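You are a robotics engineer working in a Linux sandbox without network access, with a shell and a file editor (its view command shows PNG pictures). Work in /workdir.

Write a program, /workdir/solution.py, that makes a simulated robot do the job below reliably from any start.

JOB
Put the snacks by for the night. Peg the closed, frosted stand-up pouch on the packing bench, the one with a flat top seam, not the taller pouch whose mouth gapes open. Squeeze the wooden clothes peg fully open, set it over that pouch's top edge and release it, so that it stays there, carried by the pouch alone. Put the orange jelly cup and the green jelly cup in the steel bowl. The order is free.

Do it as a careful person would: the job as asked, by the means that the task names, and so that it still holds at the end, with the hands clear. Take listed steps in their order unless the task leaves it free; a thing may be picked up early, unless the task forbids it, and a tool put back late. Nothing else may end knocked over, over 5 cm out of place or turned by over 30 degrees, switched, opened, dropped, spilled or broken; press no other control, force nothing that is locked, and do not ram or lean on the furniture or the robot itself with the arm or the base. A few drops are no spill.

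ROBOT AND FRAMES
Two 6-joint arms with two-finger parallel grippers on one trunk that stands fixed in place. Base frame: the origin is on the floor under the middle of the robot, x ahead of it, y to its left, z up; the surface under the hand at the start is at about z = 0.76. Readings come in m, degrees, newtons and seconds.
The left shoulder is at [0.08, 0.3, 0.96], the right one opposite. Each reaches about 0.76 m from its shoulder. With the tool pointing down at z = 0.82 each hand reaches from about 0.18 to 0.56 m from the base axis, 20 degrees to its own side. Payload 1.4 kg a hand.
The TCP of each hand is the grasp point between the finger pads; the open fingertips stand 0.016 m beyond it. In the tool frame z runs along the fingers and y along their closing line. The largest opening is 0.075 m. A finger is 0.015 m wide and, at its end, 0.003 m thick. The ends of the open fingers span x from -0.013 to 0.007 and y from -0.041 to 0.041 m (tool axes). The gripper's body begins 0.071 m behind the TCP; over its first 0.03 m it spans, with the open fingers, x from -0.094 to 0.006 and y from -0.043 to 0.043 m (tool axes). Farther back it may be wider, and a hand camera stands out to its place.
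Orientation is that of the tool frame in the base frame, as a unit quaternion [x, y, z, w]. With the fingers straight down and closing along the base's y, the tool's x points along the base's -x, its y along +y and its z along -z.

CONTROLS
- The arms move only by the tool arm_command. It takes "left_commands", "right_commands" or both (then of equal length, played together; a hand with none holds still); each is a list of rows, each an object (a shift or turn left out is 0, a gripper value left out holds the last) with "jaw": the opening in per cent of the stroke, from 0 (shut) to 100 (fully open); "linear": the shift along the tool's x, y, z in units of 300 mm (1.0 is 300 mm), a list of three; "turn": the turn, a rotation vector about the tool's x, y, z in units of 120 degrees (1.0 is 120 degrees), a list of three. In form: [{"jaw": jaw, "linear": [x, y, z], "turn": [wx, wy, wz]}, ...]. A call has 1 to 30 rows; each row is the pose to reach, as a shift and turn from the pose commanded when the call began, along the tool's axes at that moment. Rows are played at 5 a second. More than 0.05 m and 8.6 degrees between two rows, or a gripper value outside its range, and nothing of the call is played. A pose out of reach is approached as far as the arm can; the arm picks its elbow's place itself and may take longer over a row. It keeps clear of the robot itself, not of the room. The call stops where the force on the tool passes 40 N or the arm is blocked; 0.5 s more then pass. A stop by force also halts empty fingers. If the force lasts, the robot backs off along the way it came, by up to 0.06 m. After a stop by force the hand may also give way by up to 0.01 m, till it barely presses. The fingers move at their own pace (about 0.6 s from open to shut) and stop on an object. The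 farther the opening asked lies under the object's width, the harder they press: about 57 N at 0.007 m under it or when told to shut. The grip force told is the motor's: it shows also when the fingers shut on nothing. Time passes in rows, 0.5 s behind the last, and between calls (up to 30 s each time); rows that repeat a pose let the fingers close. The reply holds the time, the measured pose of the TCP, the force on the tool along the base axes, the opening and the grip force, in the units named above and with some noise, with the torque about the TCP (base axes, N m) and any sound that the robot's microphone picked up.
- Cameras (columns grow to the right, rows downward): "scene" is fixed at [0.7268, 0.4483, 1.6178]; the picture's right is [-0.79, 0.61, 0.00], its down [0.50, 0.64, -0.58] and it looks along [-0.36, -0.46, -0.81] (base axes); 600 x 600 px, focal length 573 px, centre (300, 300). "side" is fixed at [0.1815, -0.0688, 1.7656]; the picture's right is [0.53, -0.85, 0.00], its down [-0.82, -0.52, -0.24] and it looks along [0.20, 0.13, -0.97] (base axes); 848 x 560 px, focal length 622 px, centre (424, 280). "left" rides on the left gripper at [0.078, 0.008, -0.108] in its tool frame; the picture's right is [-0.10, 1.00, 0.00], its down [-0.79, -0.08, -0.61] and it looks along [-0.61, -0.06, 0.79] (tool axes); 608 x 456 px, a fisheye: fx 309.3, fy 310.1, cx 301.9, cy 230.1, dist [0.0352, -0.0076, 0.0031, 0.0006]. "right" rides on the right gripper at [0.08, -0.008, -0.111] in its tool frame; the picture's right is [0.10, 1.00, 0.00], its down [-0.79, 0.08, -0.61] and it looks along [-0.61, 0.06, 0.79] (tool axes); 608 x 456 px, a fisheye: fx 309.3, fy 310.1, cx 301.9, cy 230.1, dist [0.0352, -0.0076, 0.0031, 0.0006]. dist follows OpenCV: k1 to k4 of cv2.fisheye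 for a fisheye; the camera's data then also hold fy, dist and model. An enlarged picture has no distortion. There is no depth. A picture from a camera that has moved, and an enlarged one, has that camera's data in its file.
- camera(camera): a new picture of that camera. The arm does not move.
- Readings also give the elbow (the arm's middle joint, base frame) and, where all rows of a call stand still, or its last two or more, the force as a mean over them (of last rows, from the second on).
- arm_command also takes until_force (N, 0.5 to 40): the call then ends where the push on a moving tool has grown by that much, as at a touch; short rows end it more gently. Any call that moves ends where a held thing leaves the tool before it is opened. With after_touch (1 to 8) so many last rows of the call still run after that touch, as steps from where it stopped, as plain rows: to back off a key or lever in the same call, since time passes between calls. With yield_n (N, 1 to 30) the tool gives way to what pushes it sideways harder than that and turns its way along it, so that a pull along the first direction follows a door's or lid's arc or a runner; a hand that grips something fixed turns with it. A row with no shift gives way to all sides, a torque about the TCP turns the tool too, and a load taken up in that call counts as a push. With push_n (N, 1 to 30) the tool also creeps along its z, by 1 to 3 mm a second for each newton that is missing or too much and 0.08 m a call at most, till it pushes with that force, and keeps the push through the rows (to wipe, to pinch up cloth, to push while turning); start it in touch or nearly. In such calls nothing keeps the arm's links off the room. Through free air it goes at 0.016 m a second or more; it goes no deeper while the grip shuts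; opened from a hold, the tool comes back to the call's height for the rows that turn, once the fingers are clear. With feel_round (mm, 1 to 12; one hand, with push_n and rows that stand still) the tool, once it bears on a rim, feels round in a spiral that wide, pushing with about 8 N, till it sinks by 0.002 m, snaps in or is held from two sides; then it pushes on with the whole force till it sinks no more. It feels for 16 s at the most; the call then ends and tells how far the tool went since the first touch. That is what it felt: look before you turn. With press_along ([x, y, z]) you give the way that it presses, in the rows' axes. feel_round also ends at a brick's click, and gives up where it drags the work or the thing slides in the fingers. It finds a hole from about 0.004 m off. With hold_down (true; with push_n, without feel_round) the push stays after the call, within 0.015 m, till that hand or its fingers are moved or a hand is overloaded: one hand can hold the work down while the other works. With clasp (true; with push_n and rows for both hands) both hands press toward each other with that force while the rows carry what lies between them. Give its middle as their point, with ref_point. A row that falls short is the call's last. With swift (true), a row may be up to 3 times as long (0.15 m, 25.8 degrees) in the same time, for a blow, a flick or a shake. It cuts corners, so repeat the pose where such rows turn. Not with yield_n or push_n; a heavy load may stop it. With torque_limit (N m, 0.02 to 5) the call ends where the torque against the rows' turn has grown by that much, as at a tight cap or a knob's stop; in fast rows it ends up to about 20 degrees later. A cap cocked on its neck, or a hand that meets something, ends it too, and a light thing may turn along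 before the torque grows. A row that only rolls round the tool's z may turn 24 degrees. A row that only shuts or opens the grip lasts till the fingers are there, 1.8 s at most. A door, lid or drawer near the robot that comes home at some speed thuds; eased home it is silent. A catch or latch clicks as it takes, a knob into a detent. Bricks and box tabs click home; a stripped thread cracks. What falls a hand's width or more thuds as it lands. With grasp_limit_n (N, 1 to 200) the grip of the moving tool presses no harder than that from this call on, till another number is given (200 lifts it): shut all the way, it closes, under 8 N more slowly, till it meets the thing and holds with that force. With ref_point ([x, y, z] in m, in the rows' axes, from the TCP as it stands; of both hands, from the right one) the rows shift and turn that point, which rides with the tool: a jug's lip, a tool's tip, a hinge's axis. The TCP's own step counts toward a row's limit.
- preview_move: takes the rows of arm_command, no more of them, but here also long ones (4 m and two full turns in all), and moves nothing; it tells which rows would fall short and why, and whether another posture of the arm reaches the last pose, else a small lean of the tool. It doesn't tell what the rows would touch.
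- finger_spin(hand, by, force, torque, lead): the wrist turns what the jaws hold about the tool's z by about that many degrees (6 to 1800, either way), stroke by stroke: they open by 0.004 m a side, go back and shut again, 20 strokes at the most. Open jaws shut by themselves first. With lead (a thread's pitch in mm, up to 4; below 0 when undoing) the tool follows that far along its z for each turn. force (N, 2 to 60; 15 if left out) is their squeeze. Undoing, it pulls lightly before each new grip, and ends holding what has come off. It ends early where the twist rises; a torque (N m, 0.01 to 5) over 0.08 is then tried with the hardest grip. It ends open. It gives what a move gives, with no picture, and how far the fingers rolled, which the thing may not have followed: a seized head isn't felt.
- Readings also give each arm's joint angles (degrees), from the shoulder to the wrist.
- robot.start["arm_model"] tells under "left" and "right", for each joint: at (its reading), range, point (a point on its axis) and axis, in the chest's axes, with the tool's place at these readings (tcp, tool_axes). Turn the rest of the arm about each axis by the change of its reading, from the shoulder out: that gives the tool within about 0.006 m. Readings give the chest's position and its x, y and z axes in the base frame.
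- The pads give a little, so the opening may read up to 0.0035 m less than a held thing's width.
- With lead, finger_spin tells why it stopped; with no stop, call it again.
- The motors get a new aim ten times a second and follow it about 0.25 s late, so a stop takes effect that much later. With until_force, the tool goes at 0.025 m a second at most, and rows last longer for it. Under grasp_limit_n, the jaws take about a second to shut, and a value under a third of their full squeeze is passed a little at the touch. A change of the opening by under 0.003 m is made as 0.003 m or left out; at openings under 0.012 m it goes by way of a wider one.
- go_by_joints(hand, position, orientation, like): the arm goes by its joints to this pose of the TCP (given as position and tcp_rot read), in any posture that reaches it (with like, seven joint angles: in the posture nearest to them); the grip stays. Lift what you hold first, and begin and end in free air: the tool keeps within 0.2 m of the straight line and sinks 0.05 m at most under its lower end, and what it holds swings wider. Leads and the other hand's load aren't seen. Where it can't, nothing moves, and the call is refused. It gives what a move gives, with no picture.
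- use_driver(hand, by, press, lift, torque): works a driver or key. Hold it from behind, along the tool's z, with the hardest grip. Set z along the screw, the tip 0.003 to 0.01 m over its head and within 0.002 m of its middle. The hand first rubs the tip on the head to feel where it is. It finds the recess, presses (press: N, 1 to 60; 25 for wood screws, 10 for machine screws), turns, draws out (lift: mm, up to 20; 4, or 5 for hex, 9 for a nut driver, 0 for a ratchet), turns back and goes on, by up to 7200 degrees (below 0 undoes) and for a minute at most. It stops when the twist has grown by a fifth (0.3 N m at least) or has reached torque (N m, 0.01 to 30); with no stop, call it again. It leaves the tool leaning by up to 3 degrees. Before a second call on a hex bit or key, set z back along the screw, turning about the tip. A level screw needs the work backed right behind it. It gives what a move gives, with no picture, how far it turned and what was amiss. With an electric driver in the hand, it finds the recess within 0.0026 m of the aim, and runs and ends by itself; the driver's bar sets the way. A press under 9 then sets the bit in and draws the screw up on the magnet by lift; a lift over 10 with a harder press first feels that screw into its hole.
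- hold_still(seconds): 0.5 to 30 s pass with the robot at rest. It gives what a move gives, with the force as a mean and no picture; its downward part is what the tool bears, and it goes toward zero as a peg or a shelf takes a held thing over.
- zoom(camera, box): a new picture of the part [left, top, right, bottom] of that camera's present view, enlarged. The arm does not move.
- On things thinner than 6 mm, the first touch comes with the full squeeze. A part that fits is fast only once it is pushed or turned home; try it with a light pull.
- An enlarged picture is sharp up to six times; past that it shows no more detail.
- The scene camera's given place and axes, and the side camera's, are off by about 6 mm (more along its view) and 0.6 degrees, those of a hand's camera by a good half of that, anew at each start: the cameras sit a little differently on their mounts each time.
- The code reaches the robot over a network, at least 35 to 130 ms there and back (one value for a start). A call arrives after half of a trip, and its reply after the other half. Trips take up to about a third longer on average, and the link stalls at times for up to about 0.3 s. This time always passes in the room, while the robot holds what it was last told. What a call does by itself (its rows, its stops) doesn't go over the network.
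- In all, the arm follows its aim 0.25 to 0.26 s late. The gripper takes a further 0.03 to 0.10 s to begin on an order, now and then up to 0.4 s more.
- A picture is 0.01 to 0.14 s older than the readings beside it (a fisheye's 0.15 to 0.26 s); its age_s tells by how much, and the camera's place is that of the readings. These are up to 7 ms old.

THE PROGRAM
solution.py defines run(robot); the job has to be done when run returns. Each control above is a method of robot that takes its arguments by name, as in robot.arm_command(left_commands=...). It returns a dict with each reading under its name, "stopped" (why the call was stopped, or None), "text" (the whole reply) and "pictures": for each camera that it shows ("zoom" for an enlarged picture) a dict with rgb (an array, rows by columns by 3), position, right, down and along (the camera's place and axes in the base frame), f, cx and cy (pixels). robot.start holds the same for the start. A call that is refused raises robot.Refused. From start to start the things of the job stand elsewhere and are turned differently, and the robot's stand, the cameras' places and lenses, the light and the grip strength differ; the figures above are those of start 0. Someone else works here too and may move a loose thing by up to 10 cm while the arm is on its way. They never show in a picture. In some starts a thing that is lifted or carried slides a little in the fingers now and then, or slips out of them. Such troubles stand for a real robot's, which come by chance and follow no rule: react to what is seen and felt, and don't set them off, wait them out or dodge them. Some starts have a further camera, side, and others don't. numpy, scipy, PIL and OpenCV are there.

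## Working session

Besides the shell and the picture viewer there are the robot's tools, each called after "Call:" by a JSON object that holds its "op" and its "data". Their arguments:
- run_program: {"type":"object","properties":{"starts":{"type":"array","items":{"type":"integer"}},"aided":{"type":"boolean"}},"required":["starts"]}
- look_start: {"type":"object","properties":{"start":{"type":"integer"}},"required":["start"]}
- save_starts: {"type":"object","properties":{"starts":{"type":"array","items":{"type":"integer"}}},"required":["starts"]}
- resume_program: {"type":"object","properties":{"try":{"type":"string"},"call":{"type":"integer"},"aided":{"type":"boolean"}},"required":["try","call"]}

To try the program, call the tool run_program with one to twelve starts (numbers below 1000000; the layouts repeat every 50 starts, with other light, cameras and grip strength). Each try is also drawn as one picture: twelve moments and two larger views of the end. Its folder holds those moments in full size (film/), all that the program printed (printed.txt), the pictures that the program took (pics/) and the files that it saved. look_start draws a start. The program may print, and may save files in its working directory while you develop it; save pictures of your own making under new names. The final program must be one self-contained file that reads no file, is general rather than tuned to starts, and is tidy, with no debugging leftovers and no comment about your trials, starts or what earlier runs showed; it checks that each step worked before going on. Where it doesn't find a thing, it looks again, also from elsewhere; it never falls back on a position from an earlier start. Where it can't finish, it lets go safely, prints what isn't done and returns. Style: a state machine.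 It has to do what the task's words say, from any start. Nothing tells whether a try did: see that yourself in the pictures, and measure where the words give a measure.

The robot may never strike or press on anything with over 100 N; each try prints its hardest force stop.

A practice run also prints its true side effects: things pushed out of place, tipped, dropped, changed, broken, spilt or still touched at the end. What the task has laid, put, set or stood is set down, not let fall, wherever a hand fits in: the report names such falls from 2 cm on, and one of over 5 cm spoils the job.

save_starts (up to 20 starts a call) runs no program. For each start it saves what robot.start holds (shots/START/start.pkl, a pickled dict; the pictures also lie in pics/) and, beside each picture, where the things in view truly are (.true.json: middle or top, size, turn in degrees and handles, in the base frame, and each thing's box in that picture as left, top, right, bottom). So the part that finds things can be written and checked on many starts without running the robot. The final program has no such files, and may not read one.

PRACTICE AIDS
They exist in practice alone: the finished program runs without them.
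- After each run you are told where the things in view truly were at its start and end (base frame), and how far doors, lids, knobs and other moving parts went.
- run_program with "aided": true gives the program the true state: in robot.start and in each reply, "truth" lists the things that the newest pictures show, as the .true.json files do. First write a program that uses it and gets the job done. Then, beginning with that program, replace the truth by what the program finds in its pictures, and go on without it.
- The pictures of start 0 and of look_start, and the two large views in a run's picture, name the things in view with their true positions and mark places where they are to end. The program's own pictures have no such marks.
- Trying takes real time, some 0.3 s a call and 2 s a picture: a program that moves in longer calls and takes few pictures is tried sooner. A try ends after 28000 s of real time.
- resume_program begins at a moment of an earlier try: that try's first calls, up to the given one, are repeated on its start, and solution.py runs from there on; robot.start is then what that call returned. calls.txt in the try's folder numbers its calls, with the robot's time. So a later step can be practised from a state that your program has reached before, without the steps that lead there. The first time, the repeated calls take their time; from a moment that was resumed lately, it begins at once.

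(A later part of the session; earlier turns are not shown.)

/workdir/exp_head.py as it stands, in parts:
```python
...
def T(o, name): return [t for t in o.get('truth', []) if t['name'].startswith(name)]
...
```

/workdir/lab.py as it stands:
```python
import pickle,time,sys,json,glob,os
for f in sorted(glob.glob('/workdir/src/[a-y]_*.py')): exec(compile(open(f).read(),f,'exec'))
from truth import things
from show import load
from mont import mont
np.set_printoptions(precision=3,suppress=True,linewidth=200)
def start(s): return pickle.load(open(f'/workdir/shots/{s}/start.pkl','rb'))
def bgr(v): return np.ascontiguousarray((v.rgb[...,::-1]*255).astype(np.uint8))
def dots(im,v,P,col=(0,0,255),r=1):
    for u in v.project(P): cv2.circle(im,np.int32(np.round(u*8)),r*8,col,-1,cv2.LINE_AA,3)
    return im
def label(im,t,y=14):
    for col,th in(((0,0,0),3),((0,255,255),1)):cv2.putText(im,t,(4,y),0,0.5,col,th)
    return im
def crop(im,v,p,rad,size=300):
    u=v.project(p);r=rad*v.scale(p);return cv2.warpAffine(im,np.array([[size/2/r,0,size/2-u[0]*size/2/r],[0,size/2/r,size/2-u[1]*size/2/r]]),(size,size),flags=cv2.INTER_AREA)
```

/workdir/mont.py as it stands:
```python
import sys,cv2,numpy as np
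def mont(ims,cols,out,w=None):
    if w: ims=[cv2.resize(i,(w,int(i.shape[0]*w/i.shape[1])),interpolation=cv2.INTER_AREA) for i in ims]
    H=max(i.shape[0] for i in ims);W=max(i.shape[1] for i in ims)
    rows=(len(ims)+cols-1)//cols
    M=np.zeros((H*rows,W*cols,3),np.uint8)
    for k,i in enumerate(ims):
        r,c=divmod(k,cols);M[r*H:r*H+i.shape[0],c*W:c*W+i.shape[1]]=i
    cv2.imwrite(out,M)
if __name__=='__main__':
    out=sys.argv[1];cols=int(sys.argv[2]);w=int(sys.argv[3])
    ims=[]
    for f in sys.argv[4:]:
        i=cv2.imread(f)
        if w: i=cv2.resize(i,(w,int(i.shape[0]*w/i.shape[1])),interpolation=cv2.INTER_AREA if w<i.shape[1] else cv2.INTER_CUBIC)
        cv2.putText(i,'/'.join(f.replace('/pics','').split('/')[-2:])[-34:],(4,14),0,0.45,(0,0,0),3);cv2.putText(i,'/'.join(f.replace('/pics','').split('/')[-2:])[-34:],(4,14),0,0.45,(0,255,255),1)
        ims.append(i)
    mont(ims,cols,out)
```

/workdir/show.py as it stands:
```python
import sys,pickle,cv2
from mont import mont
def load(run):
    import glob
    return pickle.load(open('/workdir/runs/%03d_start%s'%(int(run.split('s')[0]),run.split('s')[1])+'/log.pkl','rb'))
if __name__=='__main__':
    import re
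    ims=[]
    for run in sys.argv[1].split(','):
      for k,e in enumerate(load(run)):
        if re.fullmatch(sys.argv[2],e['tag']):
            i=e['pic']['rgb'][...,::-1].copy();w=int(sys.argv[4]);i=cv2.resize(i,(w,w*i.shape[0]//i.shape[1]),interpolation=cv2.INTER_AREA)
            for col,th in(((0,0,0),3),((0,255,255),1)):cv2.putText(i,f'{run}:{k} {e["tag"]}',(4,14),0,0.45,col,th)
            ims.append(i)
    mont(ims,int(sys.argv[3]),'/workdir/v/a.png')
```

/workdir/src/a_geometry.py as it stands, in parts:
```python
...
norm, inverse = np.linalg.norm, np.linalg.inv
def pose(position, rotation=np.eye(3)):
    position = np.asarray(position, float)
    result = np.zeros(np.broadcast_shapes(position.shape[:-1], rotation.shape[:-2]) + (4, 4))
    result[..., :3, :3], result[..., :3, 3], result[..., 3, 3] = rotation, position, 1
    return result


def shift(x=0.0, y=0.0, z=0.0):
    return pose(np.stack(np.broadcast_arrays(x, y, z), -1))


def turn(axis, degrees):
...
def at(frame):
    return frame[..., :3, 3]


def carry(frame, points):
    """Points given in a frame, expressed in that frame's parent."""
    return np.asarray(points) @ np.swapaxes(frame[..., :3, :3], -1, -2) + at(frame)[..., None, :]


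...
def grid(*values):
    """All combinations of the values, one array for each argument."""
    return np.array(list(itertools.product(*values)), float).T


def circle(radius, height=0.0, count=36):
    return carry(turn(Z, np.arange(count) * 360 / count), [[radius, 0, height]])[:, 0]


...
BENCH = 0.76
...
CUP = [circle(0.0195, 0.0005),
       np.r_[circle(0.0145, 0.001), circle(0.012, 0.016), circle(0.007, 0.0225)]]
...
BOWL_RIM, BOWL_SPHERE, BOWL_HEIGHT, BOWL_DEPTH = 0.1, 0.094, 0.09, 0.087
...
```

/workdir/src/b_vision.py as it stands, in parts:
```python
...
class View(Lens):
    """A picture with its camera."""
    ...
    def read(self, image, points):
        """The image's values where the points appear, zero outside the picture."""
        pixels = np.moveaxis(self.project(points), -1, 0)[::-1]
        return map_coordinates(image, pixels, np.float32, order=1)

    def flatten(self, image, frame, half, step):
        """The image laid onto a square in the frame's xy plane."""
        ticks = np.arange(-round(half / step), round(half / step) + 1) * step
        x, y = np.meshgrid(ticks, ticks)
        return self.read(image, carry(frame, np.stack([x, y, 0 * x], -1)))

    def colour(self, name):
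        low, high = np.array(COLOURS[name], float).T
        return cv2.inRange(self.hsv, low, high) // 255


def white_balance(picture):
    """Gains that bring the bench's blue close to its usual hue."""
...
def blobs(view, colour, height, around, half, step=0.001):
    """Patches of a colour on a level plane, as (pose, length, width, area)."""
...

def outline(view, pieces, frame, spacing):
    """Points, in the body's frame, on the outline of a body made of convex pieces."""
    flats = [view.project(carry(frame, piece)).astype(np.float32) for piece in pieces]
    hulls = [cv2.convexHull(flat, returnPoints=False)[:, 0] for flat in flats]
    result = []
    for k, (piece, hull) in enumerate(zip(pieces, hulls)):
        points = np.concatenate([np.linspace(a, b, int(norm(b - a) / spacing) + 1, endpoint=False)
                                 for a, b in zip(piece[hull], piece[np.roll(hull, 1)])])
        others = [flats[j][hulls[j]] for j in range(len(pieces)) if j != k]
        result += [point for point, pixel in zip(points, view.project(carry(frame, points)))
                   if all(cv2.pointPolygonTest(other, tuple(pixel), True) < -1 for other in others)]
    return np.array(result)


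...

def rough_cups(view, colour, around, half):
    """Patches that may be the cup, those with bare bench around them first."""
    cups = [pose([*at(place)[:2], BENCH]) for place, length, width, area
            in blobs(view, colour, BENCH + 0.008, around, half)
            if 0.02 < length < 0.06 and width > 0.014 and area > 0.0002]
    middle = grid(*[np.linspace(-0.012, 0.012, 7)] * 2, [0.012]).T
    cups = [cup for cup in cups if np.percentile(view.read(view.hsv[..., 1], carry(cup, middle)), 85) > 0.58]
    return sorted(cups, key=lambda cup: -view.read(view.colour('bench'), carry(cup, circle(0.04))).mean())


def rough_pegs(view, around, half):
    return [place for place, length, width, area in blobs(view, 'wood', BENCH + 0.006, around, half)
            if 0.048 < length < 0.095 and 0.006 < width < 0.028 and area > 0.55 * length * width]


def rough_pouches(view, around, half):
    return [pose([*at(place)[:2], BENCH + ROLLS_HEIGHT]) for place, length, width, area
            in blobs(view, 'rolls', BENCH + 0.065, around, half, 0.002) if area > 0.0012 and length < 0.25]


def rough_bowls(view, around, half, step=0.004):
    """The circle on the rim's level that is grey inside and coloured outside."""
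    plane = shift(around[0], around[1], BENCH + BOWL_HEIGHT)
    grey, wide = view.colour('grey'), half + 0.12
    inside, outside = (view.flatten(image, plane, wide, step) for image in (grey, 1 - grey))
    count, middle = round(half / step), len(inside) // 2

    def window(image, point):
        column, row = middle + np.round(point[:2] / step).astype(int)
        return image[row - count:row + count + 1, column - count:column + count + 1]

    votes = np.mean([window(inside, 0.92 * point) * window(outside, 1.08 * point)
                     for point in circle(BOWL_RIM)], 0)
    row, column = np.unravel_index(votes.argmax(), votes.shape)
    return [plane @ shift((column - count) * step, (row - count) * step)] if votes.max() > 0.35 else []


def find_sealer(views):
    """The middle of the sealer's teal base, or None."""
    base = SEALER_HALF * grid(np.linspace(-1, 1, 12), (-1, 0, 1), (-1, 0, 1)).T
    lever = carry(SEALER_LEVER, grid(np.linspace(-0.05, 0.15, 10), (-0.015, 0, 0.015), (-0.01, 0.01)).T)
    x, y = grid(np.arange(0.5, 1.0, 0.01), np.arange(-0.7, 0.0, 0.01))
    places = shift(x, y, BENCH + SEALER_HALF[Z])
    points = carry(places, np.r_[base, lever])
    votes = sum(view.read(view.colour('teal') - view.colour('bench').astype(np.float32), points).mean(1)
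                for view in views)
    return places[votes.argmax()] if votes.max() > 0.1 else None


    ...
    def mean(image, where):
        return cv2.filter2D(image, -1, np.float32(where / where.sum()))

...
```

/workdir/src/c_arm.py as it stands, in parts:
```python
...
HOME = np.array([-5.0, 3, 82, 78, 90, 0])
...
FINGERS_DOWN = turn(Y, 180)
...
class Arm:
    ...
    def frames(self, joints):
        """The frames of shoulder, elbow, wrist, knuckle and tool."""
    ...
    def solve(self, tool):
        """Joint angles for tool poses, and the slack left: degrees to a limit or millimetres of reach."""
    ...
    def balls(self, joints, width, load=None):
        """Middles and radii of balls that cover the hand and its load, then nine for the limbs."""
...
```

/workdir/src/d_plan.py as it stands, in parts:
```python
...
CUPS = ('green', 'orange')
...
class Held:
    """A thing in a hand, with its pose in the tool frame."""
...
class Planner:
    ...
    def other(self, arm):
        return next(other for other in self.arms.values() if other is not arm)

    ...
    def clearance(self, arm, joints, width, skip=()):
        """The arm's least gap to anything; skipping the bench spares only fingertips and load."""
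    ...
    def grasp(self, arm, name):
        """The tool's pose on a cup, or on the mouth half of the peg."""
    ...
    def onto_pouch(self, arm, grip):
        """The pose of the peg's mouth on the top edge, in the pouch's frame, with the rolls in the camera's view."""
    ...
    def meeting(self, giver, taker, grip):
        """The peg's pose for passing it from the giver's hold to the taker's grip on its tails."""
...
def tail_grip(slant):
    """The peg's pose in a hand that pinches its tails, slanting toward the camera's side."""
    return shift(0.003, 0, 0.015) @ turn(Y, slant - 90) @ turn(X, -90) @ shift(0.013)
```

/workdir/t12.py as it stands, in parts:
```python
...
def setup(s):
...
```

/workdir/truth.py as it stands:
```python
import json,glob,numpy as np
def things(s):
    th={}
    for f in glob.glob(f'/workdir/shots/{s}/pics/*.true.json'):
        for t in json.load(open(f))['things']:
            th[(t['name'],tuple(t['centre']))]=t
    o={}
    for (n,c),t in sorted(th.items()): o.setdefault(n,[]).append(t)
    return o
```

View /workdir/v/a.png

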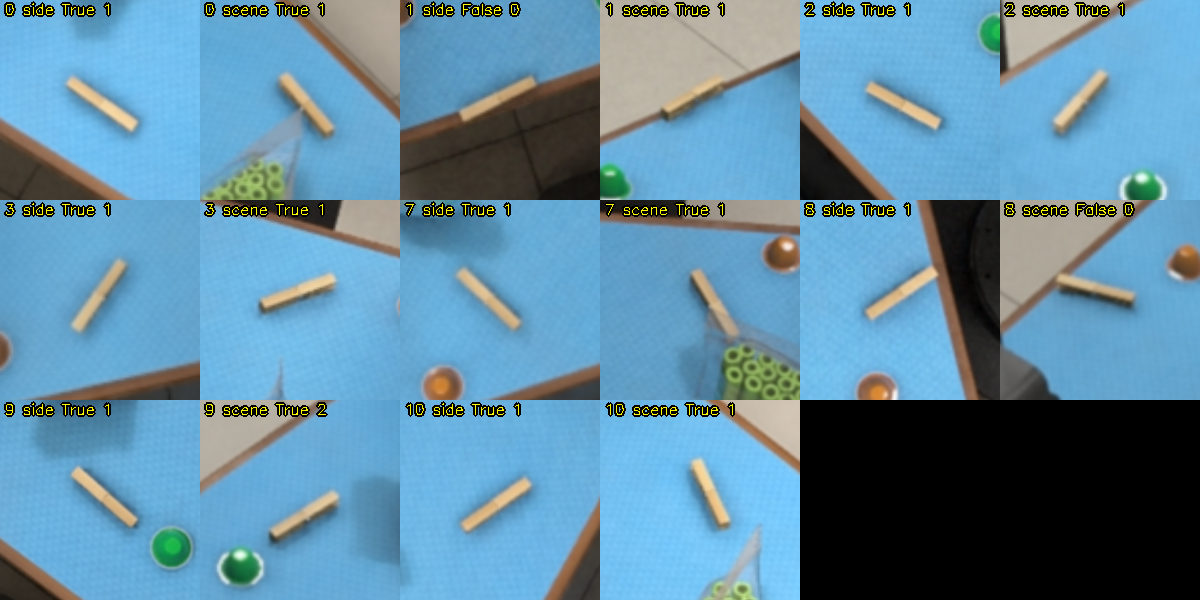

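```bash
cd /workdir && cat > ed.py <<'EOF'
def sub(path, old, new, count=1):
    path = f'/workdir/src/{path}'
    s = open(path).read()
    assert old in s, (path, old[:70])
    open(path, 'w').write(s.replace(old, new, count))
def between(path, a, b, new):
    path = f'/workdir/src/{path}'
    s = open(path).read()
    i = s.index(a); j = s.index(b, i + 1)
    open(path, 'w').write(s[:i] + new + s[j:])
A, B, C, D, E, G = 'a_geometry.py', 'b_vision.py', 'c_arm.py', 'd_plan.py', 'e_job.py', 'z_debug.py'
EOF
python3 - <<'EOF'
from ed import *
between(B, 'def rough_pegs', 'def rough_pouches', '''def rough_pegs(view, around, half, step=0.002):
    """Wooden bars of the peg's length, the likeliest first."""
    plane = shift(around[0], around[1], BENCH + 0.008)
    wood = view.flatten(view.colour('wood') * (view.rgb[..., 1] - view.rgb[..., 2]), plane, half, step)
    wood = np.minimum(wood, 0.18) / 0.18
    thirds = [grid(middle + np.array([-0.008, 0, 0.008]), (-0.002, 0.002), [0]).T for middle in (-0.023, 0, 0.023)]
    flanks = [grid(np.linspace(-0.03, 0.03, 5), [side], [0]).T for side in (-0.018, 0.018)]
    flanks += [grid(end * np.array([0.042, 0.048, 0.054]), [0], [0]).T for end in (-1, 1)]
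    turns = turn(Z, np.arange(0, 180, 7.5))
    votes = np.array([np.min([stencil(wood, carry(turned, part), step) for part in thirds], 0)
                      - 0.5 * np.sum([stencil(wood, carry(turned, part), step) for part in flanks], 0)
                      for turned in turns])
    return [plane @ spot @ turns[votes[:, row, column].argmax()]
            for spot, row, column in peaks(votes.max(0), 0.15, 0.04, step)]


''')
between(B, 'def rough_bowls', 'def find_sealer', '''def rough_bowls(view, around, half, step=0.004):
    """Circles on the rim's level that are grey inside and coloured outside, the likeliest first."""
    plane, grey = shift(around[0], around[1], BENCH + BOWL_HEIGHT), view.colour('grey')
    inside, outside = (view.flatten(image, plane, half + BOWL_RIM, step) for image in (grey, 1 - grey))
    votes = np.mean([stencil(inside, [0.92 * point], step) * stencil(outside, [1.08 * point], step)
                     for point in circle(BOWL_RIM)], 0)
    return [plane @ spot for spot, row, column in peaks(votes, 0.35, 0.1, step)]


''')
sub(B, 'def outline(', '''def stencil(flat, points, step):
    """For each spot of a flattened image, the image's mean over the points laid around that spot."""
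    cells = np.round(np.asarray(points)[:, :2] / step).astype(int)
    border, size = abs(cells).max(), len(flat)
    padded = np.pad(flat, border)
    return sum(padded[row:row + size, column:column + size] for column, row in cells + border) / len(cells)


def peaks(votes, least, spacing, step):
    """Up to three highest spots of a flattened image, as (shift from its middle, row, column)."""
    votes, middle = np.float32(votes), len(votes) // 2
    for _ in range(3):
        row, column = np.unravel_index(votes.argmax(), votes.shape)
        if votes[row, column] > least:
            yield shift((column - middle) * step, (row - middle) * step), row, column
        cv2.circle(votes, (int(column), int(row)), round(spacing / step), 0, -1)


def outline(''')
EOF
cat > t16.py <<'EOF'
from lab import *
ims=[]
for s in range(20):
    S=start(s);T=things(s);cups=sorted(T['jelly cup'],key=lambda t:t['centre'][1]);o=f'{s:2}'
    for c in ('side','scene'):
        v=View(S['pictures'][c],white_balance(S['pictures'][c]));t0=time.time()
        for n,r,t in (('peg',rough_pegs(v,(0.5,0),0.42),T['clothes peg'][0]),('bowl',rough_bowls(v,(0.5,0),0.42),T['steel mixing bowl'][0])):
            o+=f' | {n} '+','.join(f'{norm(at(g)[:2]-t["centre"][:2])*1000:.0f}' for g in r)
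        o+=f' ({time.time()-t0:.1f}s)'
        for col,t in zip(CUPS,cups):
            for place,l,w,a in blobs(v,col,BENCH+0.008,(0.5,0),0.42):
                if 0.018<l<0.06 and w>0.012 and a>0.00015:
                    cup=pose([*at(place)[:2],BENCH]);middle = grid(*[np.linspace(-0.012, 0.012, 7)] * 2, [0.012]).T
                    sat=np.percentile(v.read(v.hsv[...,1],carry(cup,middle)),85);b=v.read(v.colour('bench'),carry(cup,circle(0.04))).mean()
                    ok=norm(at(cup)[:2]-t['centre'][:2])<0.05
                    if not ok or sat<0.62 or b<0.5: ims.append(label(label(crop(bgr(v),v,at(cup),0.06,120),f'{s}{c[:2]}{col[0]} {int(ok)}'),f'{sat:.2f} {b:.1f}',114))
    print(o)
print(len(ims));mont(ims[:60],12,'v/a.png')
EOF
python3 t16.py
```

```text
 0 | peg 3,563,622 | bowl 6,410 (0.4s) | peg 10,530,594 | bowl 10,593 (0.2s)
 1 | peg 1,515,387 | bowl 4,513 (0.2s) | peg 8,385,505 | bowl 4 (0.2s)
 2 | peg 7,451,365 | bowl 9,331 (0.2s) | peg 17,445,549 | bowl 15 (0.2s)
 3 | peg 3,436,324 | bowl 6,377,598 (0.2s) | peg 6,444,400 | bowl 8,365 (0.2s)
 4 | peg 13,497,331 | bowl 10 (0.2s) | peg 10,451,424 | bowl 14 (0.2s)
 5 | peg 7,328,217 | bowl 4 (0.2s) | peg 8,206,187 | bowl 12 (0.2s)
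 6 | peg 4,249,374 | bowl 3 (0.2s) | peg 40,342,452 | bowl 28,383,260 (0.2s)
 7 | peg 9,443,312 | bowl 13,522 (0.2s) | peg 584,611,9 | bowl 10 (0.2s)
 8 | peg 6,357,572 | bowl 9,287 (0.2s) | peg 11,356,471 | bowl 6,349,314 (0.3s)
 9 | peg 5,545,501 | bowl 4 (0.3s) | peg 19,453,434 | bowl 16 (0.2s)
10 | peg 6,380,322 | bowl 5,469 (0.3s) | peg 10,439,371 | bowl 10 (0.2s)
11 | peg 3,454,291 | bowl 1,598 (0.3s) | peg 8,433,325 | bowl 6,269 (0.2s)
12 | peg 1,406,329 | bowl 5,549 (0.3s) | peg 14,335,309 | bowl 13 (0.3s)
13 | peg 4,475,543 | bowl 8,324 (0.3s) | peg 10,436,516 | bowl 8 (0.2s)
14 | peg 9,504,368 | bowl 15,586,303 (0.3s) | peg 425,492,464 | bowl 3,216 (0.2s)
15 | peg 8,272,405 | bowl 13,203 (0.3s) | peg 10,249,508 | bowl 13,712,338 (0.3s)
16 | peg 535,3,548 | bowl 5,544,255 (0.3s) | peg 22,466,305 | bowl 18,404 (0.2s)
17 | peg 7,221,371 | bowl 10 (0.2s) | peg 11,517,538 | bowl 6,246 (0.2s)
18 | peg 7,340,423 | bowl 2,305,322 (0.3s) | peg 5,160,437 | bowl 4 (0.2s)
19 | peg 476,9,529 | bowl 6,324 (0.2s) | peg 436,460,5 | bowl 4,217,343 (0.2s)
110
```

View /workdir/v/a.png

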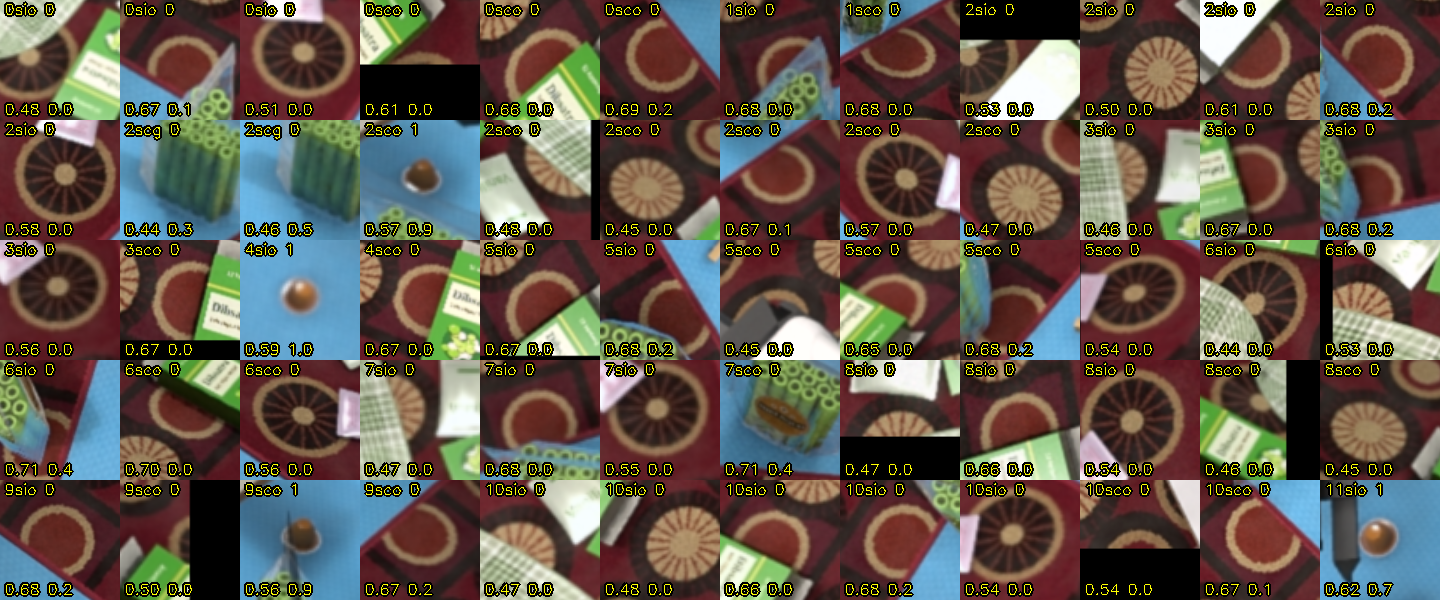

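```bash
cd /workdir && python3 - <<'EOF'
from ed import *
between(B, 'def rough_cups', 'def rough_pegs', '''def rough_cups(view, colour, around, half):
    """Patches that may be the cup: vivid, or amid bare bench. The likeliest first."""
    middle, rated = grid(*[np.linspace(-0.012, 0.012, 7)] * 2, [0.012]).T, []
    for place, length, width, area in blobs(view, colour, BENCH + 0.008, around, half):
        if 0.018 < length < 0.06 and width > 0.013 and area > 0.0002 and area > 0.55 * length * width:
            cup = pose([*at(place)[:2], BENCH])
            vivid = np.percentile(view.read(view.hsv[..., 1], carry(cup, middle)), 85)
            rated.append((2 * vivid + view.read(view.colour('bench'), carry(cup, circle(0.035))).mean(), cup))
    return [cup for rating, cup in sorted(rated, key=lambda pair: -pair[0]) if rating > 1.25]


''')
sub(B, '''    wood = np.minimum(wood, 0.18) / 0.18
''', '''    wood = np.minimum(wood, 0.18) / 0.18
    bare = stencil(view.flatten(view.colour('bench'), plane, half, step), circle(0.045, count=16), step)
''')
sub(B, "peaks(votes.max(0), 0.15, 0.04, step)", "peaks(votes.max(0) * (0.4 + bare), 0.15, 0.04, step)")
sub(B, '"""Circles on the rim\'s level that are grey inside and coloured outside, the likeliest first."""', '"""The circle on the rim\'s level that is grey inside and coloured outside."""')
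sub(B, "peaks(votes, 0.35, 0.1, step)]", "peaks(votes, 0.35, 0.1, step)][:1]")
EOF
cat > t16.py <<'EOF'
from lab import *
for s in range(20):
    S=start(s);T=things(s);cups=sorted(T['jelly cup'],key=lambda t:t['centre'][1]);o=f'{s:2}'
    for c in ('side','scene'):
        v=View(S['pictures'][c],white_balance(S['pictures'][c]));t0=time.time()
        for n,r,t in (('peg',rough_pegs(v,(0.5,0),0.42),T['clothes peg'][0]),('g',rough_cups(v,'green',(0.5,0),0.42),cups[0]),('o',rough_cups(v,'orange',(0.5,0),0.42),cups[1])):
            o+=f' | {n} '+','.join(f'{norm(at(g)[:2]-t["centre"][:2])*1000:.0f}' for g in r)
    print(o)
EOF
python3 t16.py
cat > t17.py <<'EOF'
from t12 import *
for s in range(20):
    L, P = setup(s); t0 = time.time()
    for c in CUPS: del P.places[c]
    m, taker, slant = max([(P.onto_pouch(a, tail_grip(b))[0] - abs(b - 38) / 80, a, b) for a in L.arms.values() for b in range(30, 76, 5)], key=lambda o: o[0])
    giver = P.other(taker); m2, tool = P.grasp(giver, 'peg')
    o = f'{s:2} {taker.name} {slant} {m:.1f} grasp {m2:.1f}'
    if np.isfinite(m2):
        g = inverse(tool) @ P.places['peg']; giver.held = Held('peg', g); del P.places['peg']
        o += f' pegx in tool {g[:3, X].round(2)}'
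        try: p = P.meeting(giver, taker, tail_grip(slant)); o += f' meet {at(p).round(2)}'
        except Setback: o += ' NO MEET'
    print(o, round(time.time() - t0, 1))
EOF
python3 t17.py
```

```text
 0 | peg 3,563,625 | g 3 | o 9 | peg 10,530,594 | g 15 | o 8,353
 1 | peg 1 | g 2 | o 1 | peg 8 | g 5 | o 10
 2 | peg 7,451 | g 6 | o 9 | peg 17,445,548 | g 17,178 | o 21
 3 | peg 3 | g 2 | o 2,468 | peg 6 | g 2 | o 6,467
 4 | peg 13 | g 12 | o 14 | peg 10 | g 18 | o 13,419
 5 | peg 7 | g 10 | o 9,473 | peg 8 | g 6 | o 6,462
 6 | peg 4 | g 3 | o 2 | peg 40 | g 37 | o 45,456
 7 | peg 9 | g 11 | o 10 | peg 9,124,584 | g 14 | o 12,182
 8 | peg 6,357,284 | g  | o 5,421 | peg 11,356,578 | g 5 | o 7
 9 | peg 5,562,505 | g 3 | o 5 | peg 19,106 | g 23 | o 25
10 | peg 6 | g 11 | o 7,323 | peg 10,439,371 | g 10 | o 5
11 | peg 3 | g 6 | o 4 | peg 8,433 | g 3 | o 5
12 | peg 1 | g 3 | o 3 | peg 14 | g 20 | o 19
13 | peg 4,475,543 | g 4 | o 7,330 | peg 10,436,516 | g 10 | o 15
14 | peg 9 | g 12 | o 14 | peg 13,223,425 | g 2 | o 2,321
15 | peg 8 | g 7 | o 11 | peg 10,249 | g 13 | o 8,183,320
16 | peg 3,535,548 | g 2 | o 6,184,161 | peg 22,466,476 | g 15 | o 24
17 | peg 7 | g 7 | o 7 | peg 11,502,517 | g 7 | o 9,173
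18 | peg 7,340 | g 8 | o 10,484 | peg 5,160 | g 3 | o 5,188
19 | peg 9,476,553 | g 10 | o 12,431 | peg 5,436,460 | g 8 | o 9,426
 0 left 30 -0.3 grasp -2.1 pegx in tool [-1.  0.  0.] meet [ 0.33 -0.12  0.94] 0.4
 1 left 35 -0.4 grasp -0.8 pegx in tool [ 1. -0. -0.] NO MEET 0.4
 2 left 30 -0.3 grasp -0.6 pegx in tool [-1.   -0.    0.09] meet [ 0.39 -0.11  0.98] 0.5
 3 left 40 -0.5 grasp -0.7 pegx in tool [-1.    0.    0.09] meet [ 0.43 -0.04  0.85] 0.5
 4 right 40 -0.5 grasp -1.5 pegx in tool [ 0.98 -0.   -0.17] NO MEET 0.7
 5 left 40 -0.6 grasp -1.1 pegx in tool [-0.87 -0.    0.5 ] NO MEET 0.6
 6 left 40 -0.5 grasp -0.7 pegx in tool [-0.97 -0.    0.26] NO MEET 0.5
 7 right 40 -0.5 grasp -1.1 pegx in tool [-0.97 -0.   -0.26] meet [0.32 0.14 0.86] 0.4
 8 left 40 -0.5 grasp -0.4 pegx in tool [-1. -0.  0.] meet [ 0.43 -0.04  0.85] 0.3
 9 left 30 -0.3 grasp -1.3 pegx in tool [ 0.91 -0.   -0.42] NO MEET 0.3
10 left 35 -0.3 grasp -1.0 pegx in tool [-0.91 -0.    0.42] NO MEET 0.7
11 left 30 -0.3 grasp -1.1 pegx in tool [-0.82  0.    0.57] NO MEET 0.6
12 left 35 -0.3 grasp -1.5 pegx in tool [-0.82  0.    0.57] NO MEET 0.6
13 left 30 -0.3 grasp -0.7 pegx in tool [-1.    0.   -0.09] meet [0.38 0.01 0.88] 0.4
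14 left 50 -1.8 grasp -0.3 pegx in tool [-1. -0.  0.] meet [ 0.37 -0.07  0.91] 0.3
15 left 50 -2.3 grasp -0.7 pegx in tool [ 1. -0. -0.] NO MEET 0.3
16 left 40 -0.6 grasp -0.9 pegx in tool [-0.94  0.    0.34] NO MEET 0.8
17 right 45 -0.8 grasp -3.0 pegx in tool [-0.82  0.    0.57] NO MEET 0.4
18 right 45 -0.7 grasp -1.0 pegx in tool [-0.98 -0.    0.17] NO MEET 0.4
19 left 40 -1.9 grasp -1.0 pegx in tool [ 0.97 -0.   -0.26] meet [0.37 0.04 0.91] 0.3
```

```bash
cd /workdir && cat > t18.py <<'EOF'
from t12 import *
L, P = setup(0); a = L.arms['left']
def hand(tool, w):
    m, r = a.balls(HOME, w); T = a.frames(HOME)[-1]
    return carry(tool @ inverse(T), m[:-9]), r[:-9]
for yaw in (0, 180):
  for tilt in range(-35, 36, 10):
    axes = turn(Z, yaw) @ FINGERS_DOWN @ turn(Y, -tilt)
    corners = [(x, y, z) for x, z in ((0.006, 0), (-0.005, 0), (-0.024, -0.02)) for y in (-0.008, 0.008)]
    tips = shift(z=0.0015 - carry(axes, corners)[..., Z].min()) @ axes @ shift(z=-0.016)
    pads = carry(tips, [(-0.001, 0, 0.011)])[0] * [1, 1, 0]
    tool = shift(0.02, 0, -0.006) @ pose(-pads) @ tips
    o = f'yaw {yaw:3} tilt {tilt:3} pegx {inverse(tool)[:3, X].round(2)}'
    for slant in (30, 45, 60):
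        m, r = hand(tool, 0.01); g = []
        m2, r2 = hand(inverse(tail_grip(slant)), 0.026)
        d = norm(m[:, None] - m2[None], axis=-1) - r[:, None] - r2[None]
        big = (r[:, None] > 0.02) & (r2[None] > 0.02)
        o += f' | {slant}: big {d[big].min() * 1000:4.0f} rest {d[~big].min() * 1000:4.0f}'
    print(o)
EOF
python3 t18.py
```

```text
yaw   0 tilt -35 pegx [-0.82  0.   -0.57] | 30: big  107 rest   25 | 45: big  102 rest   25 | 60: big   90 rest   25
yaw   0 tilt -25 pegx [-0.91  0.   -0.42] | 30: big   88 rest   26 | 45: big   88 rest   26 | 60: big   81 rest   25
yaw   0 tilt -15 pegx [-0.97  0.   -0.26] | 30: big   68 rest   26 | 45: big   70 rest   25 | 60: big   71 rest   25
yaw   0 tilt  -5 pegx [-1.    0.   -0.09] | 30: big   48 rest   25 | 45: big   52 rest   24 | 60: big   55 rest   24
yaw   0 tilt   5 pegx [-1.    0.    0.09] | 30: big   27 rest   22 | 45: big   30 rest   22 | 60: big   37 rest   21
yaw   0 tilt  15 pegx [-0.97  0.    0.26] | 30: big    5 rest   19 | 45: big    9 rest   19 | 60: big   15 rest   18
yaw   0 tilt  25 pegx [-0.91  0.    0.42] | 30: big  -16 rest   16 | 45: big  -16 rest   15 | 60: big   -7 rest   14
yaw   0 tilt  35 pegx [-0.82  0.    0.57] | 30: big  -34 rest    6 | 45: big  -41 rest   -7 | 60: big  -24 rest   -9
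yaw 180 tilt -35 pegx [ 0.82 -0.    0.57] | 30: big  -51 rest  -40 | 45: big  -43 rest  -31 | 60: big  -38 rest  -32
yaw 180 tilt -25 pegx [ 0.91 -0.    0.42] | 30: big  -43 rest  -28 | 45: big  -47 rest  -24 | 60: big  -40 rest  -26
yaw 180 tilt -15 pegx [ 0.97 -0.    0.26] | 30: big  -28 rest  -21 | 45: big  -33 rest  -17 | 60: big  -26 rest  -11
yaw 180 tilt  -5 pegx [ 1.   -0.    0.09] | 30: big  -10 rest  -11 | 45: big  -16 rest   -4 | 60: big  -13 rest    2
yaw 180 tilt   5 pegx [ 1.   -0.   -0.09] | 30: big    9 rest    5 | 45: big    3 rest    8 | 60: big    1 rest    8
yaw 180 tilt  15 pegx [ 0.97 -0.   -0.26] | 30: big   28 rest   13 | 45: big   21 rest   13 | 60: big   17 rest   13
yaw 180 tilt  25 pegx [ 0.91 -0.   -0.42] | 30: big   46 rest   18 | 45: big   39 rest   18 | 60: big   33 rest   18
yaw 180 tilt  35 pegx [ 0.82 -0.   -0.57] | 30: big   64 rest   21 | 45: big   56 rest   21 | 60: big   48 rest   21
```

```bash
cd /workdir && sed -i "s/    for a in L.arms.values(): o+=' '+a.name.*//" t12.py && python3 t12.py; python3 -c "
from truth import things
print([tuple(round(v,2) for v in things(s)['steel mixing bowl'][0]['centre'][:2]) for s in range(20)])"; ls runs/*/fit*bowl* | grep -v 'side\|scene' | head; ls runs/017_start0/pics runs/016_start0/pics runs/015_start0/pics 2>/dev/null | grep 'right.png\|left.png' | tr '\n' ' '
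```

```text
 0 g: -0.0/-3.7(h13 t25) -0.1/-2.4(h12 t20)o: -0.1/-3.7(h13 t25) -inf | peg -0.8 -2.1 | 4.2
 1 g: -0.1/-inf -0.0/-2.2(h12 t20)o: -0.9/-inf -1.1/-2.1(h11 t19) | peg -0.4 -0.8 | 5.4
 2 g: -0.1/-inf -0.1/-3.6(h13 t25)o: -0.0/-inf -1.4/-3.8(h11 t19) | peg -0.7 -0.6 | 3.1
 3 g: -inf -0.1/-3.0(h13 t24)o: -0.1/-inf -0.2/-2.8(h12 t20) | peg -0.3 -0.7 | 3.4
 4 g: -inf -0.2/-2.8(h11 t20)o: -0.2/-inf -0.4/-3.0(h13 t24) | peg -1.5 -1.5 | 3.0
 5 g: -0.1/-inf -0.1/-3.6(h13 t25)o: -0.0/-inf -0.1/-3.6(h13 t25) | peg -1.2 -1.1 | 3.1
 6 g: -0.1/-inf -0.1/-1.9(h9 t10)o: -0.1/-inf -0.1/-1.9(h9 t10) | peg -0.8 -0.7 | 4.9
 7 g: -0.0/-inf -0.0/-1.7(h9 t10)o: -0.1/-inf -0.0/-1.7(h9 t10) | peg -1.1 -1.5 | 6.4
 8 g: -inf -0.1/-2.9(h13 t24)o: -0.1/-inf -0.1/-2.9(h13 t24) | peg -0.5 -0.4 | 3.6
 9 g: -0.1/-inf -0.2/-1.9(h7 t5)o: -0.1/-inf -0.8/-1.8(h12 t22) | peg -0.9 -1.3 | 4.5
10 g: -1.8/-inf -0.1/-2.2(h12 t20)o: -0.4/-inf -1.2/-2.1(h11 t19) | peg -1.9 -1.0 | 3.7
11 g: -1.9/-inf -0.1/-3.6(h13 t25)o: -0.1/-inf -inf | peg -1.4 -1.1 | 1.0
12 g: -0.9/-inf -0.8/-1.8(h12 t22)o: -0.6/-inf -0.6/-2.1(h11 t17) | peg -1.8 -1.5 | 3.5
13 g: -inf -0.1/-info: -1.4/-inf -inf | peg -0.5 -0.7 | 0.6
14 g: -1.6/-inf -0.1/-4.1(h13 t25)o: -0.9/-inf -1.0/-inf | peg -0.6 -0.3 | 1.9
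15 g: -0.1/-inf -0.1/-2.2(h12 t20)o: -0.0/-inf -2.9/-2.2(h11 t19) | peg -0.8 -0.7 | 2.7
16 g: -0.1/-inf -0.1/-2.2(h12 t20)o: -0.0/-inf -inf | peg -0.9 -0.9 | 2.0
17 g: -0.1/-inf -0.1/-2.2(h12 t20)o: -0.1/-inf -2.0/-2.1(h11 t19) | peg -3.0 -1.6 | 3.7
18 g: -0.1/-inf -0.2/-info: -0.1/-inf -0.2/-inf | peg -1.0 -1.5 | 1.6
19 g: -0.1/-inf -0.2/-3.7(h13 t25)o: -0.1/-inf -0.1/-3.7(h13 t25) | peg -1.1 -1.0 | 2.1
[(0.63, -0.05), (0.63, -0.13), (0.7, -0.15), (0.69, -0.18), (0.7, -0.28), (0.71, -0.25), (0.62, -0.26), (0.58, -0.19), (0.68, -0.2), (0.6, -0.12), (0.63, -0.12), (0.7, -0.17), (0.62, -0.2), (0.76, -0.15), (0.72, -0.19), (0.67, -0.19), (0.66, -0.17), (0.65, -0.15), (0.75, -0.24), (0.7, -0.13)]
runs/009_start0/fit001_right_bowl_0.97.jpg
runs/009_start0/fit002_right_bowl_0.91.jpg
runs/009_start0/fit020_right_bowl_0.80.jpg
runs/009_start0/fit051_right_bowl_0.74.jpg
runs/049_start14/fit001_right_bowl_1.00.jpg
runs/049_start14/fit002_right_bowl_0.97.jpg
runs/049_start2/fit001_right_bowl_1.00.jpg
runs/049_start2/fit002_right_bowl_0.99.jpg
runs/049_start4/fit001_right_bowl_1.00.jpg
runs/049_start4/fit002_right_bowl_0.92.jpg
194_left.png 195_right.png 194_left.png 195_right.png 194_left.png 195_right.png 
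```

```bash
cd /workdir && cat > t19.py <<'EOF'
from t12 import *
rng = np.random.default_rng(0)
for s, c in ((13, 'green'), (18, 'green'), (14, 'orange')):
    L, P = setup(s); arm = L.arms['right']
    m, t = P.grasp(arm, c); grip0 = inverse(t) @ P.places[c]
    for k in CUPS: del P.places[k]
    print(s, 'grasp tilt', np.degrees(np.arccos(-grip0[2, 2])).round())
    grip = grip0; arm.held = Held(c, grip); bowl = P.places['bowl']
    outward = at(bowl) - at(arm.frames(HOME)[0])
    facing = pose(at(bowl)) @ turn(Z, np.degrees(np.arctan2(outward[Y], outward[X])))
    n = 200000
    out, aside, yaw, tilt, roll, extra = rng.uniform((-0.08, -0.04, -30, 20, -118, 0), (0, 0.04, 30, 80, 118, 0.04), (n, 6)).T
    axes = turn(Z, yaw) @ FINGERS_DOWN @ turn(Y, -tilt) @ turn(Z, roll)
    cups = axes @ grip
    cups = shift(out, aside) @ pose(-carry(cups, [(0, 0, 0.008)])[:, 0]) @ cups
    points = carry(cups, np.concatenate([piece[::3] for piece in CUP]))
    floor = np.maximum(-0.003 - np.sqrt(np.maximum(BOWL_SPHERE ** 2 - (points[..., :2] ** 2).sum(-1), 0)), -BOWL_DEPTH)
    height = (floor - points[..., Z]).max(1) + 0.006 + extra
    tools = facing @ shift(z=height) @ cups @ inverse(grip)
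    merit = P.merit(arm, tools[:, None], 0.044, ('bench', 'load'), need=0.0, want=0.015)
    h = height + BOWL_DEPTH - 0.008
    ok = np.flatnonzero(np.isfinite(merit)); ok = ok[np.argsort(h[ok])]
    for k in list(ok[:3]) + list(ok[[10, 30, 100, 200]]):
        print(f'  h {h[k] * 1000:.0f} out {out[k] * 1000:.0f} aside {aside[k] * 1000:.0f} yaw {yaw[k]:.0f} tilt {tilt[k]:.0f} roll {roll[k]:.0f} extra {extra[k] * 1000:.0f} slack {arm.solve(tools[k])[1]:.0f} gap {P.clearance(arm, arm.solve(tools[k])[0], 0.044, ("bench", "load")) * 1000:.0f} cuptilt {np.degrees(np.arccos(cups[k, 2, 2])):.0f}')
EOF
python3 t19.py
```

```text
13 grasp tilt 20.0
  h 45 out -65 aside -21 yaw -17 tilt 63 roll 56 extra 0 slack 55 gap 0 cuptilt 53
  h 46 out -2 aside -38 yaw -24 tilt 63 roll -30 extra 29 slack 7 gap 2 cuptilt 47
  h 46 out -68 aside -13 yaw -28 tilt 65 roll 57 extra 1 slack 47 gap 0 cuptilt 55
  h 50 out -25 aside -16 yaw 6 tilt 50 roll -2 extra 36 slack 7 gap 3 cuptilt 30
  h 53 out -73 aside -1 yaw -9 tilt 51 roll 83 extra 2 slack 31 gap 1 cuptilt 52
  h 59 out -75 aside -6 yaw 8 tilt 46 roll 110 extra 2 slack 19 gap 0 cuptilt 56
  h 65 out -76 aside 5 yaw 4 tilt 35 roll 103 extra 0 slack 22 gap 2 cuptilt 43
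18 grasp tilt 20.0
  h 32 out -5 aside 36 yaw 23 tilt 53 roll 29 extra 17 slack 3 gap 5 cuptilt 36
  h 36 out -3 aside -22 yaw 2 tilt 49 roll -12 extra 22 slack 6 gap 2 cuptilt 30
  h 38 out -11 aside -14 yaw 2 tilt 47 roll -3 extra 24 slack 4 gap 0 cuptilt 27
  h 42 out -8 aside 27 yaw -4 tilt 48 roll 16 extra 28 slack 7 gap 1 cuptilt 29
  h 46 out -3 aside 15 yaw 8 tilt 51 roll -3 extra 31 slack 10 gap 1 cuptilt 31
  h 51 out -1 aside -7 yaw 20 tilt 54 roll -13 extra 36 slack 12 gap 1 cuptilt 34
  h 54 out -39 aside -1 yaw -1 tilt 45 roll -4 extra 34 slack 22 gap 5 cuptilt 25
14 grasp tilt 40.0
  h 12 out -7 aside -27 yaw -11 tilt 42 roll -27 extra 1 slack 6 gap 4 cuptilt 18
  h 13 out -2 aside -21 yaw -10 tilt 49 roll -23 extra 2 slack 27 gap 1 cuptilt 18
  h 15 out -4 aside -7 yaw -11 tilt 44 roll -9 extra 7 slack 9 gap 2 cuptilt 8
  h 19 out -5 aside -36 yaw -5 tilt 42 roll -26 extra 8 slack 5 gap 1 cuptilt 17
  h 24 out -5 aside -21 yaw -19 tilt 51 roll -21 extra 13 slack 25 gap 1 cuptilt 18
  h 36 out -12 aside -1 yaw -3 tilt 45 roll 1 extra 28 slack 23 gap 3 cuptilt 5
  h 41 out -9 aside -25 yaw -17 tilt 47 roll -11 extra 33 slack 17 gap 9 cuptilt 10
```

```bash
cd /workdir && python3 - <<'EOF'
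from truth import things
import numpy as np, collections
R=collections.defaultdict(list)
for s in range(20):
    for n,ts in things(s).items():
        for t in ts: R[n].append((t['centre'],t.get('size')))
for n,v in R.items():
    c=np.array([a for a,b in v]);print(f'{n:28} n={len(v):2}',c.min(0).round(2),c.max(0).round(2),v[0][1])
EOF
```

```text
clear wrapper                n=20 [0.57 0.26 0.76] [0.67 0.36 0.76] None
clothes peg                  n=20 [ 0.32 -0.08  0.76] [0.47 0.1  0.76] [0.072, 0.01, 0.006]
clothes peg jaw              n=20 [ 0.32 -0.07  0.77] [0.47 0.1  0.77] None
foil tea packet              n=10 [0.74 0.17 0.77] [0.8  0.22 0.77] [0.05, 0.098, 0.017]
green wafer roll pouch       n=20 [0.45 0.04 0.84] [0.61 0.18 0.84] [0.13, 0.047, 0.16]
heat sealer                  n=20 [ 0.68 -0.47  0.81] [ 0.78 -0.37  0.81] [0.08, 0.32, 0.098]
jelly cup                    n=40 [ 0.27 -0.3   0.77] [0.51 0.33 0.77] [0.035, 0.035, 0.023]
memo pad                     n=20 [0.53 0.23 0.76] [0.63 0.33 0.76] [0.108, 0.074, 0.008]
sealer arm                   n=20 [ 0.66 -0.47  0.9 ] [ 0.76 -0.37  0.9 ] None
sealer timer dial            n=20 [ 0.51 -0.46  0.79] [ 0.61 -0.36  0.79] None
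steel mixing bowl            n=20 [ 0.58 -0.28  0.8 ] [ 0.76 -0.05  0.8 ] [0.2, 0.197, 0.09]
tea carton                   n=10 [0.74 0.17 0.77] [0.79 0.22 0.77] [0.058, 0.112, 0.024]
tea carton flap              n=20 [0.68 0.11 0.77] [0.78 0.21 0.77] None
spiral biscuit               n= 4 [0.8  0.39 0.78] [0.81 0.46 0.79] [0.046, 0.03, 0.009]
```

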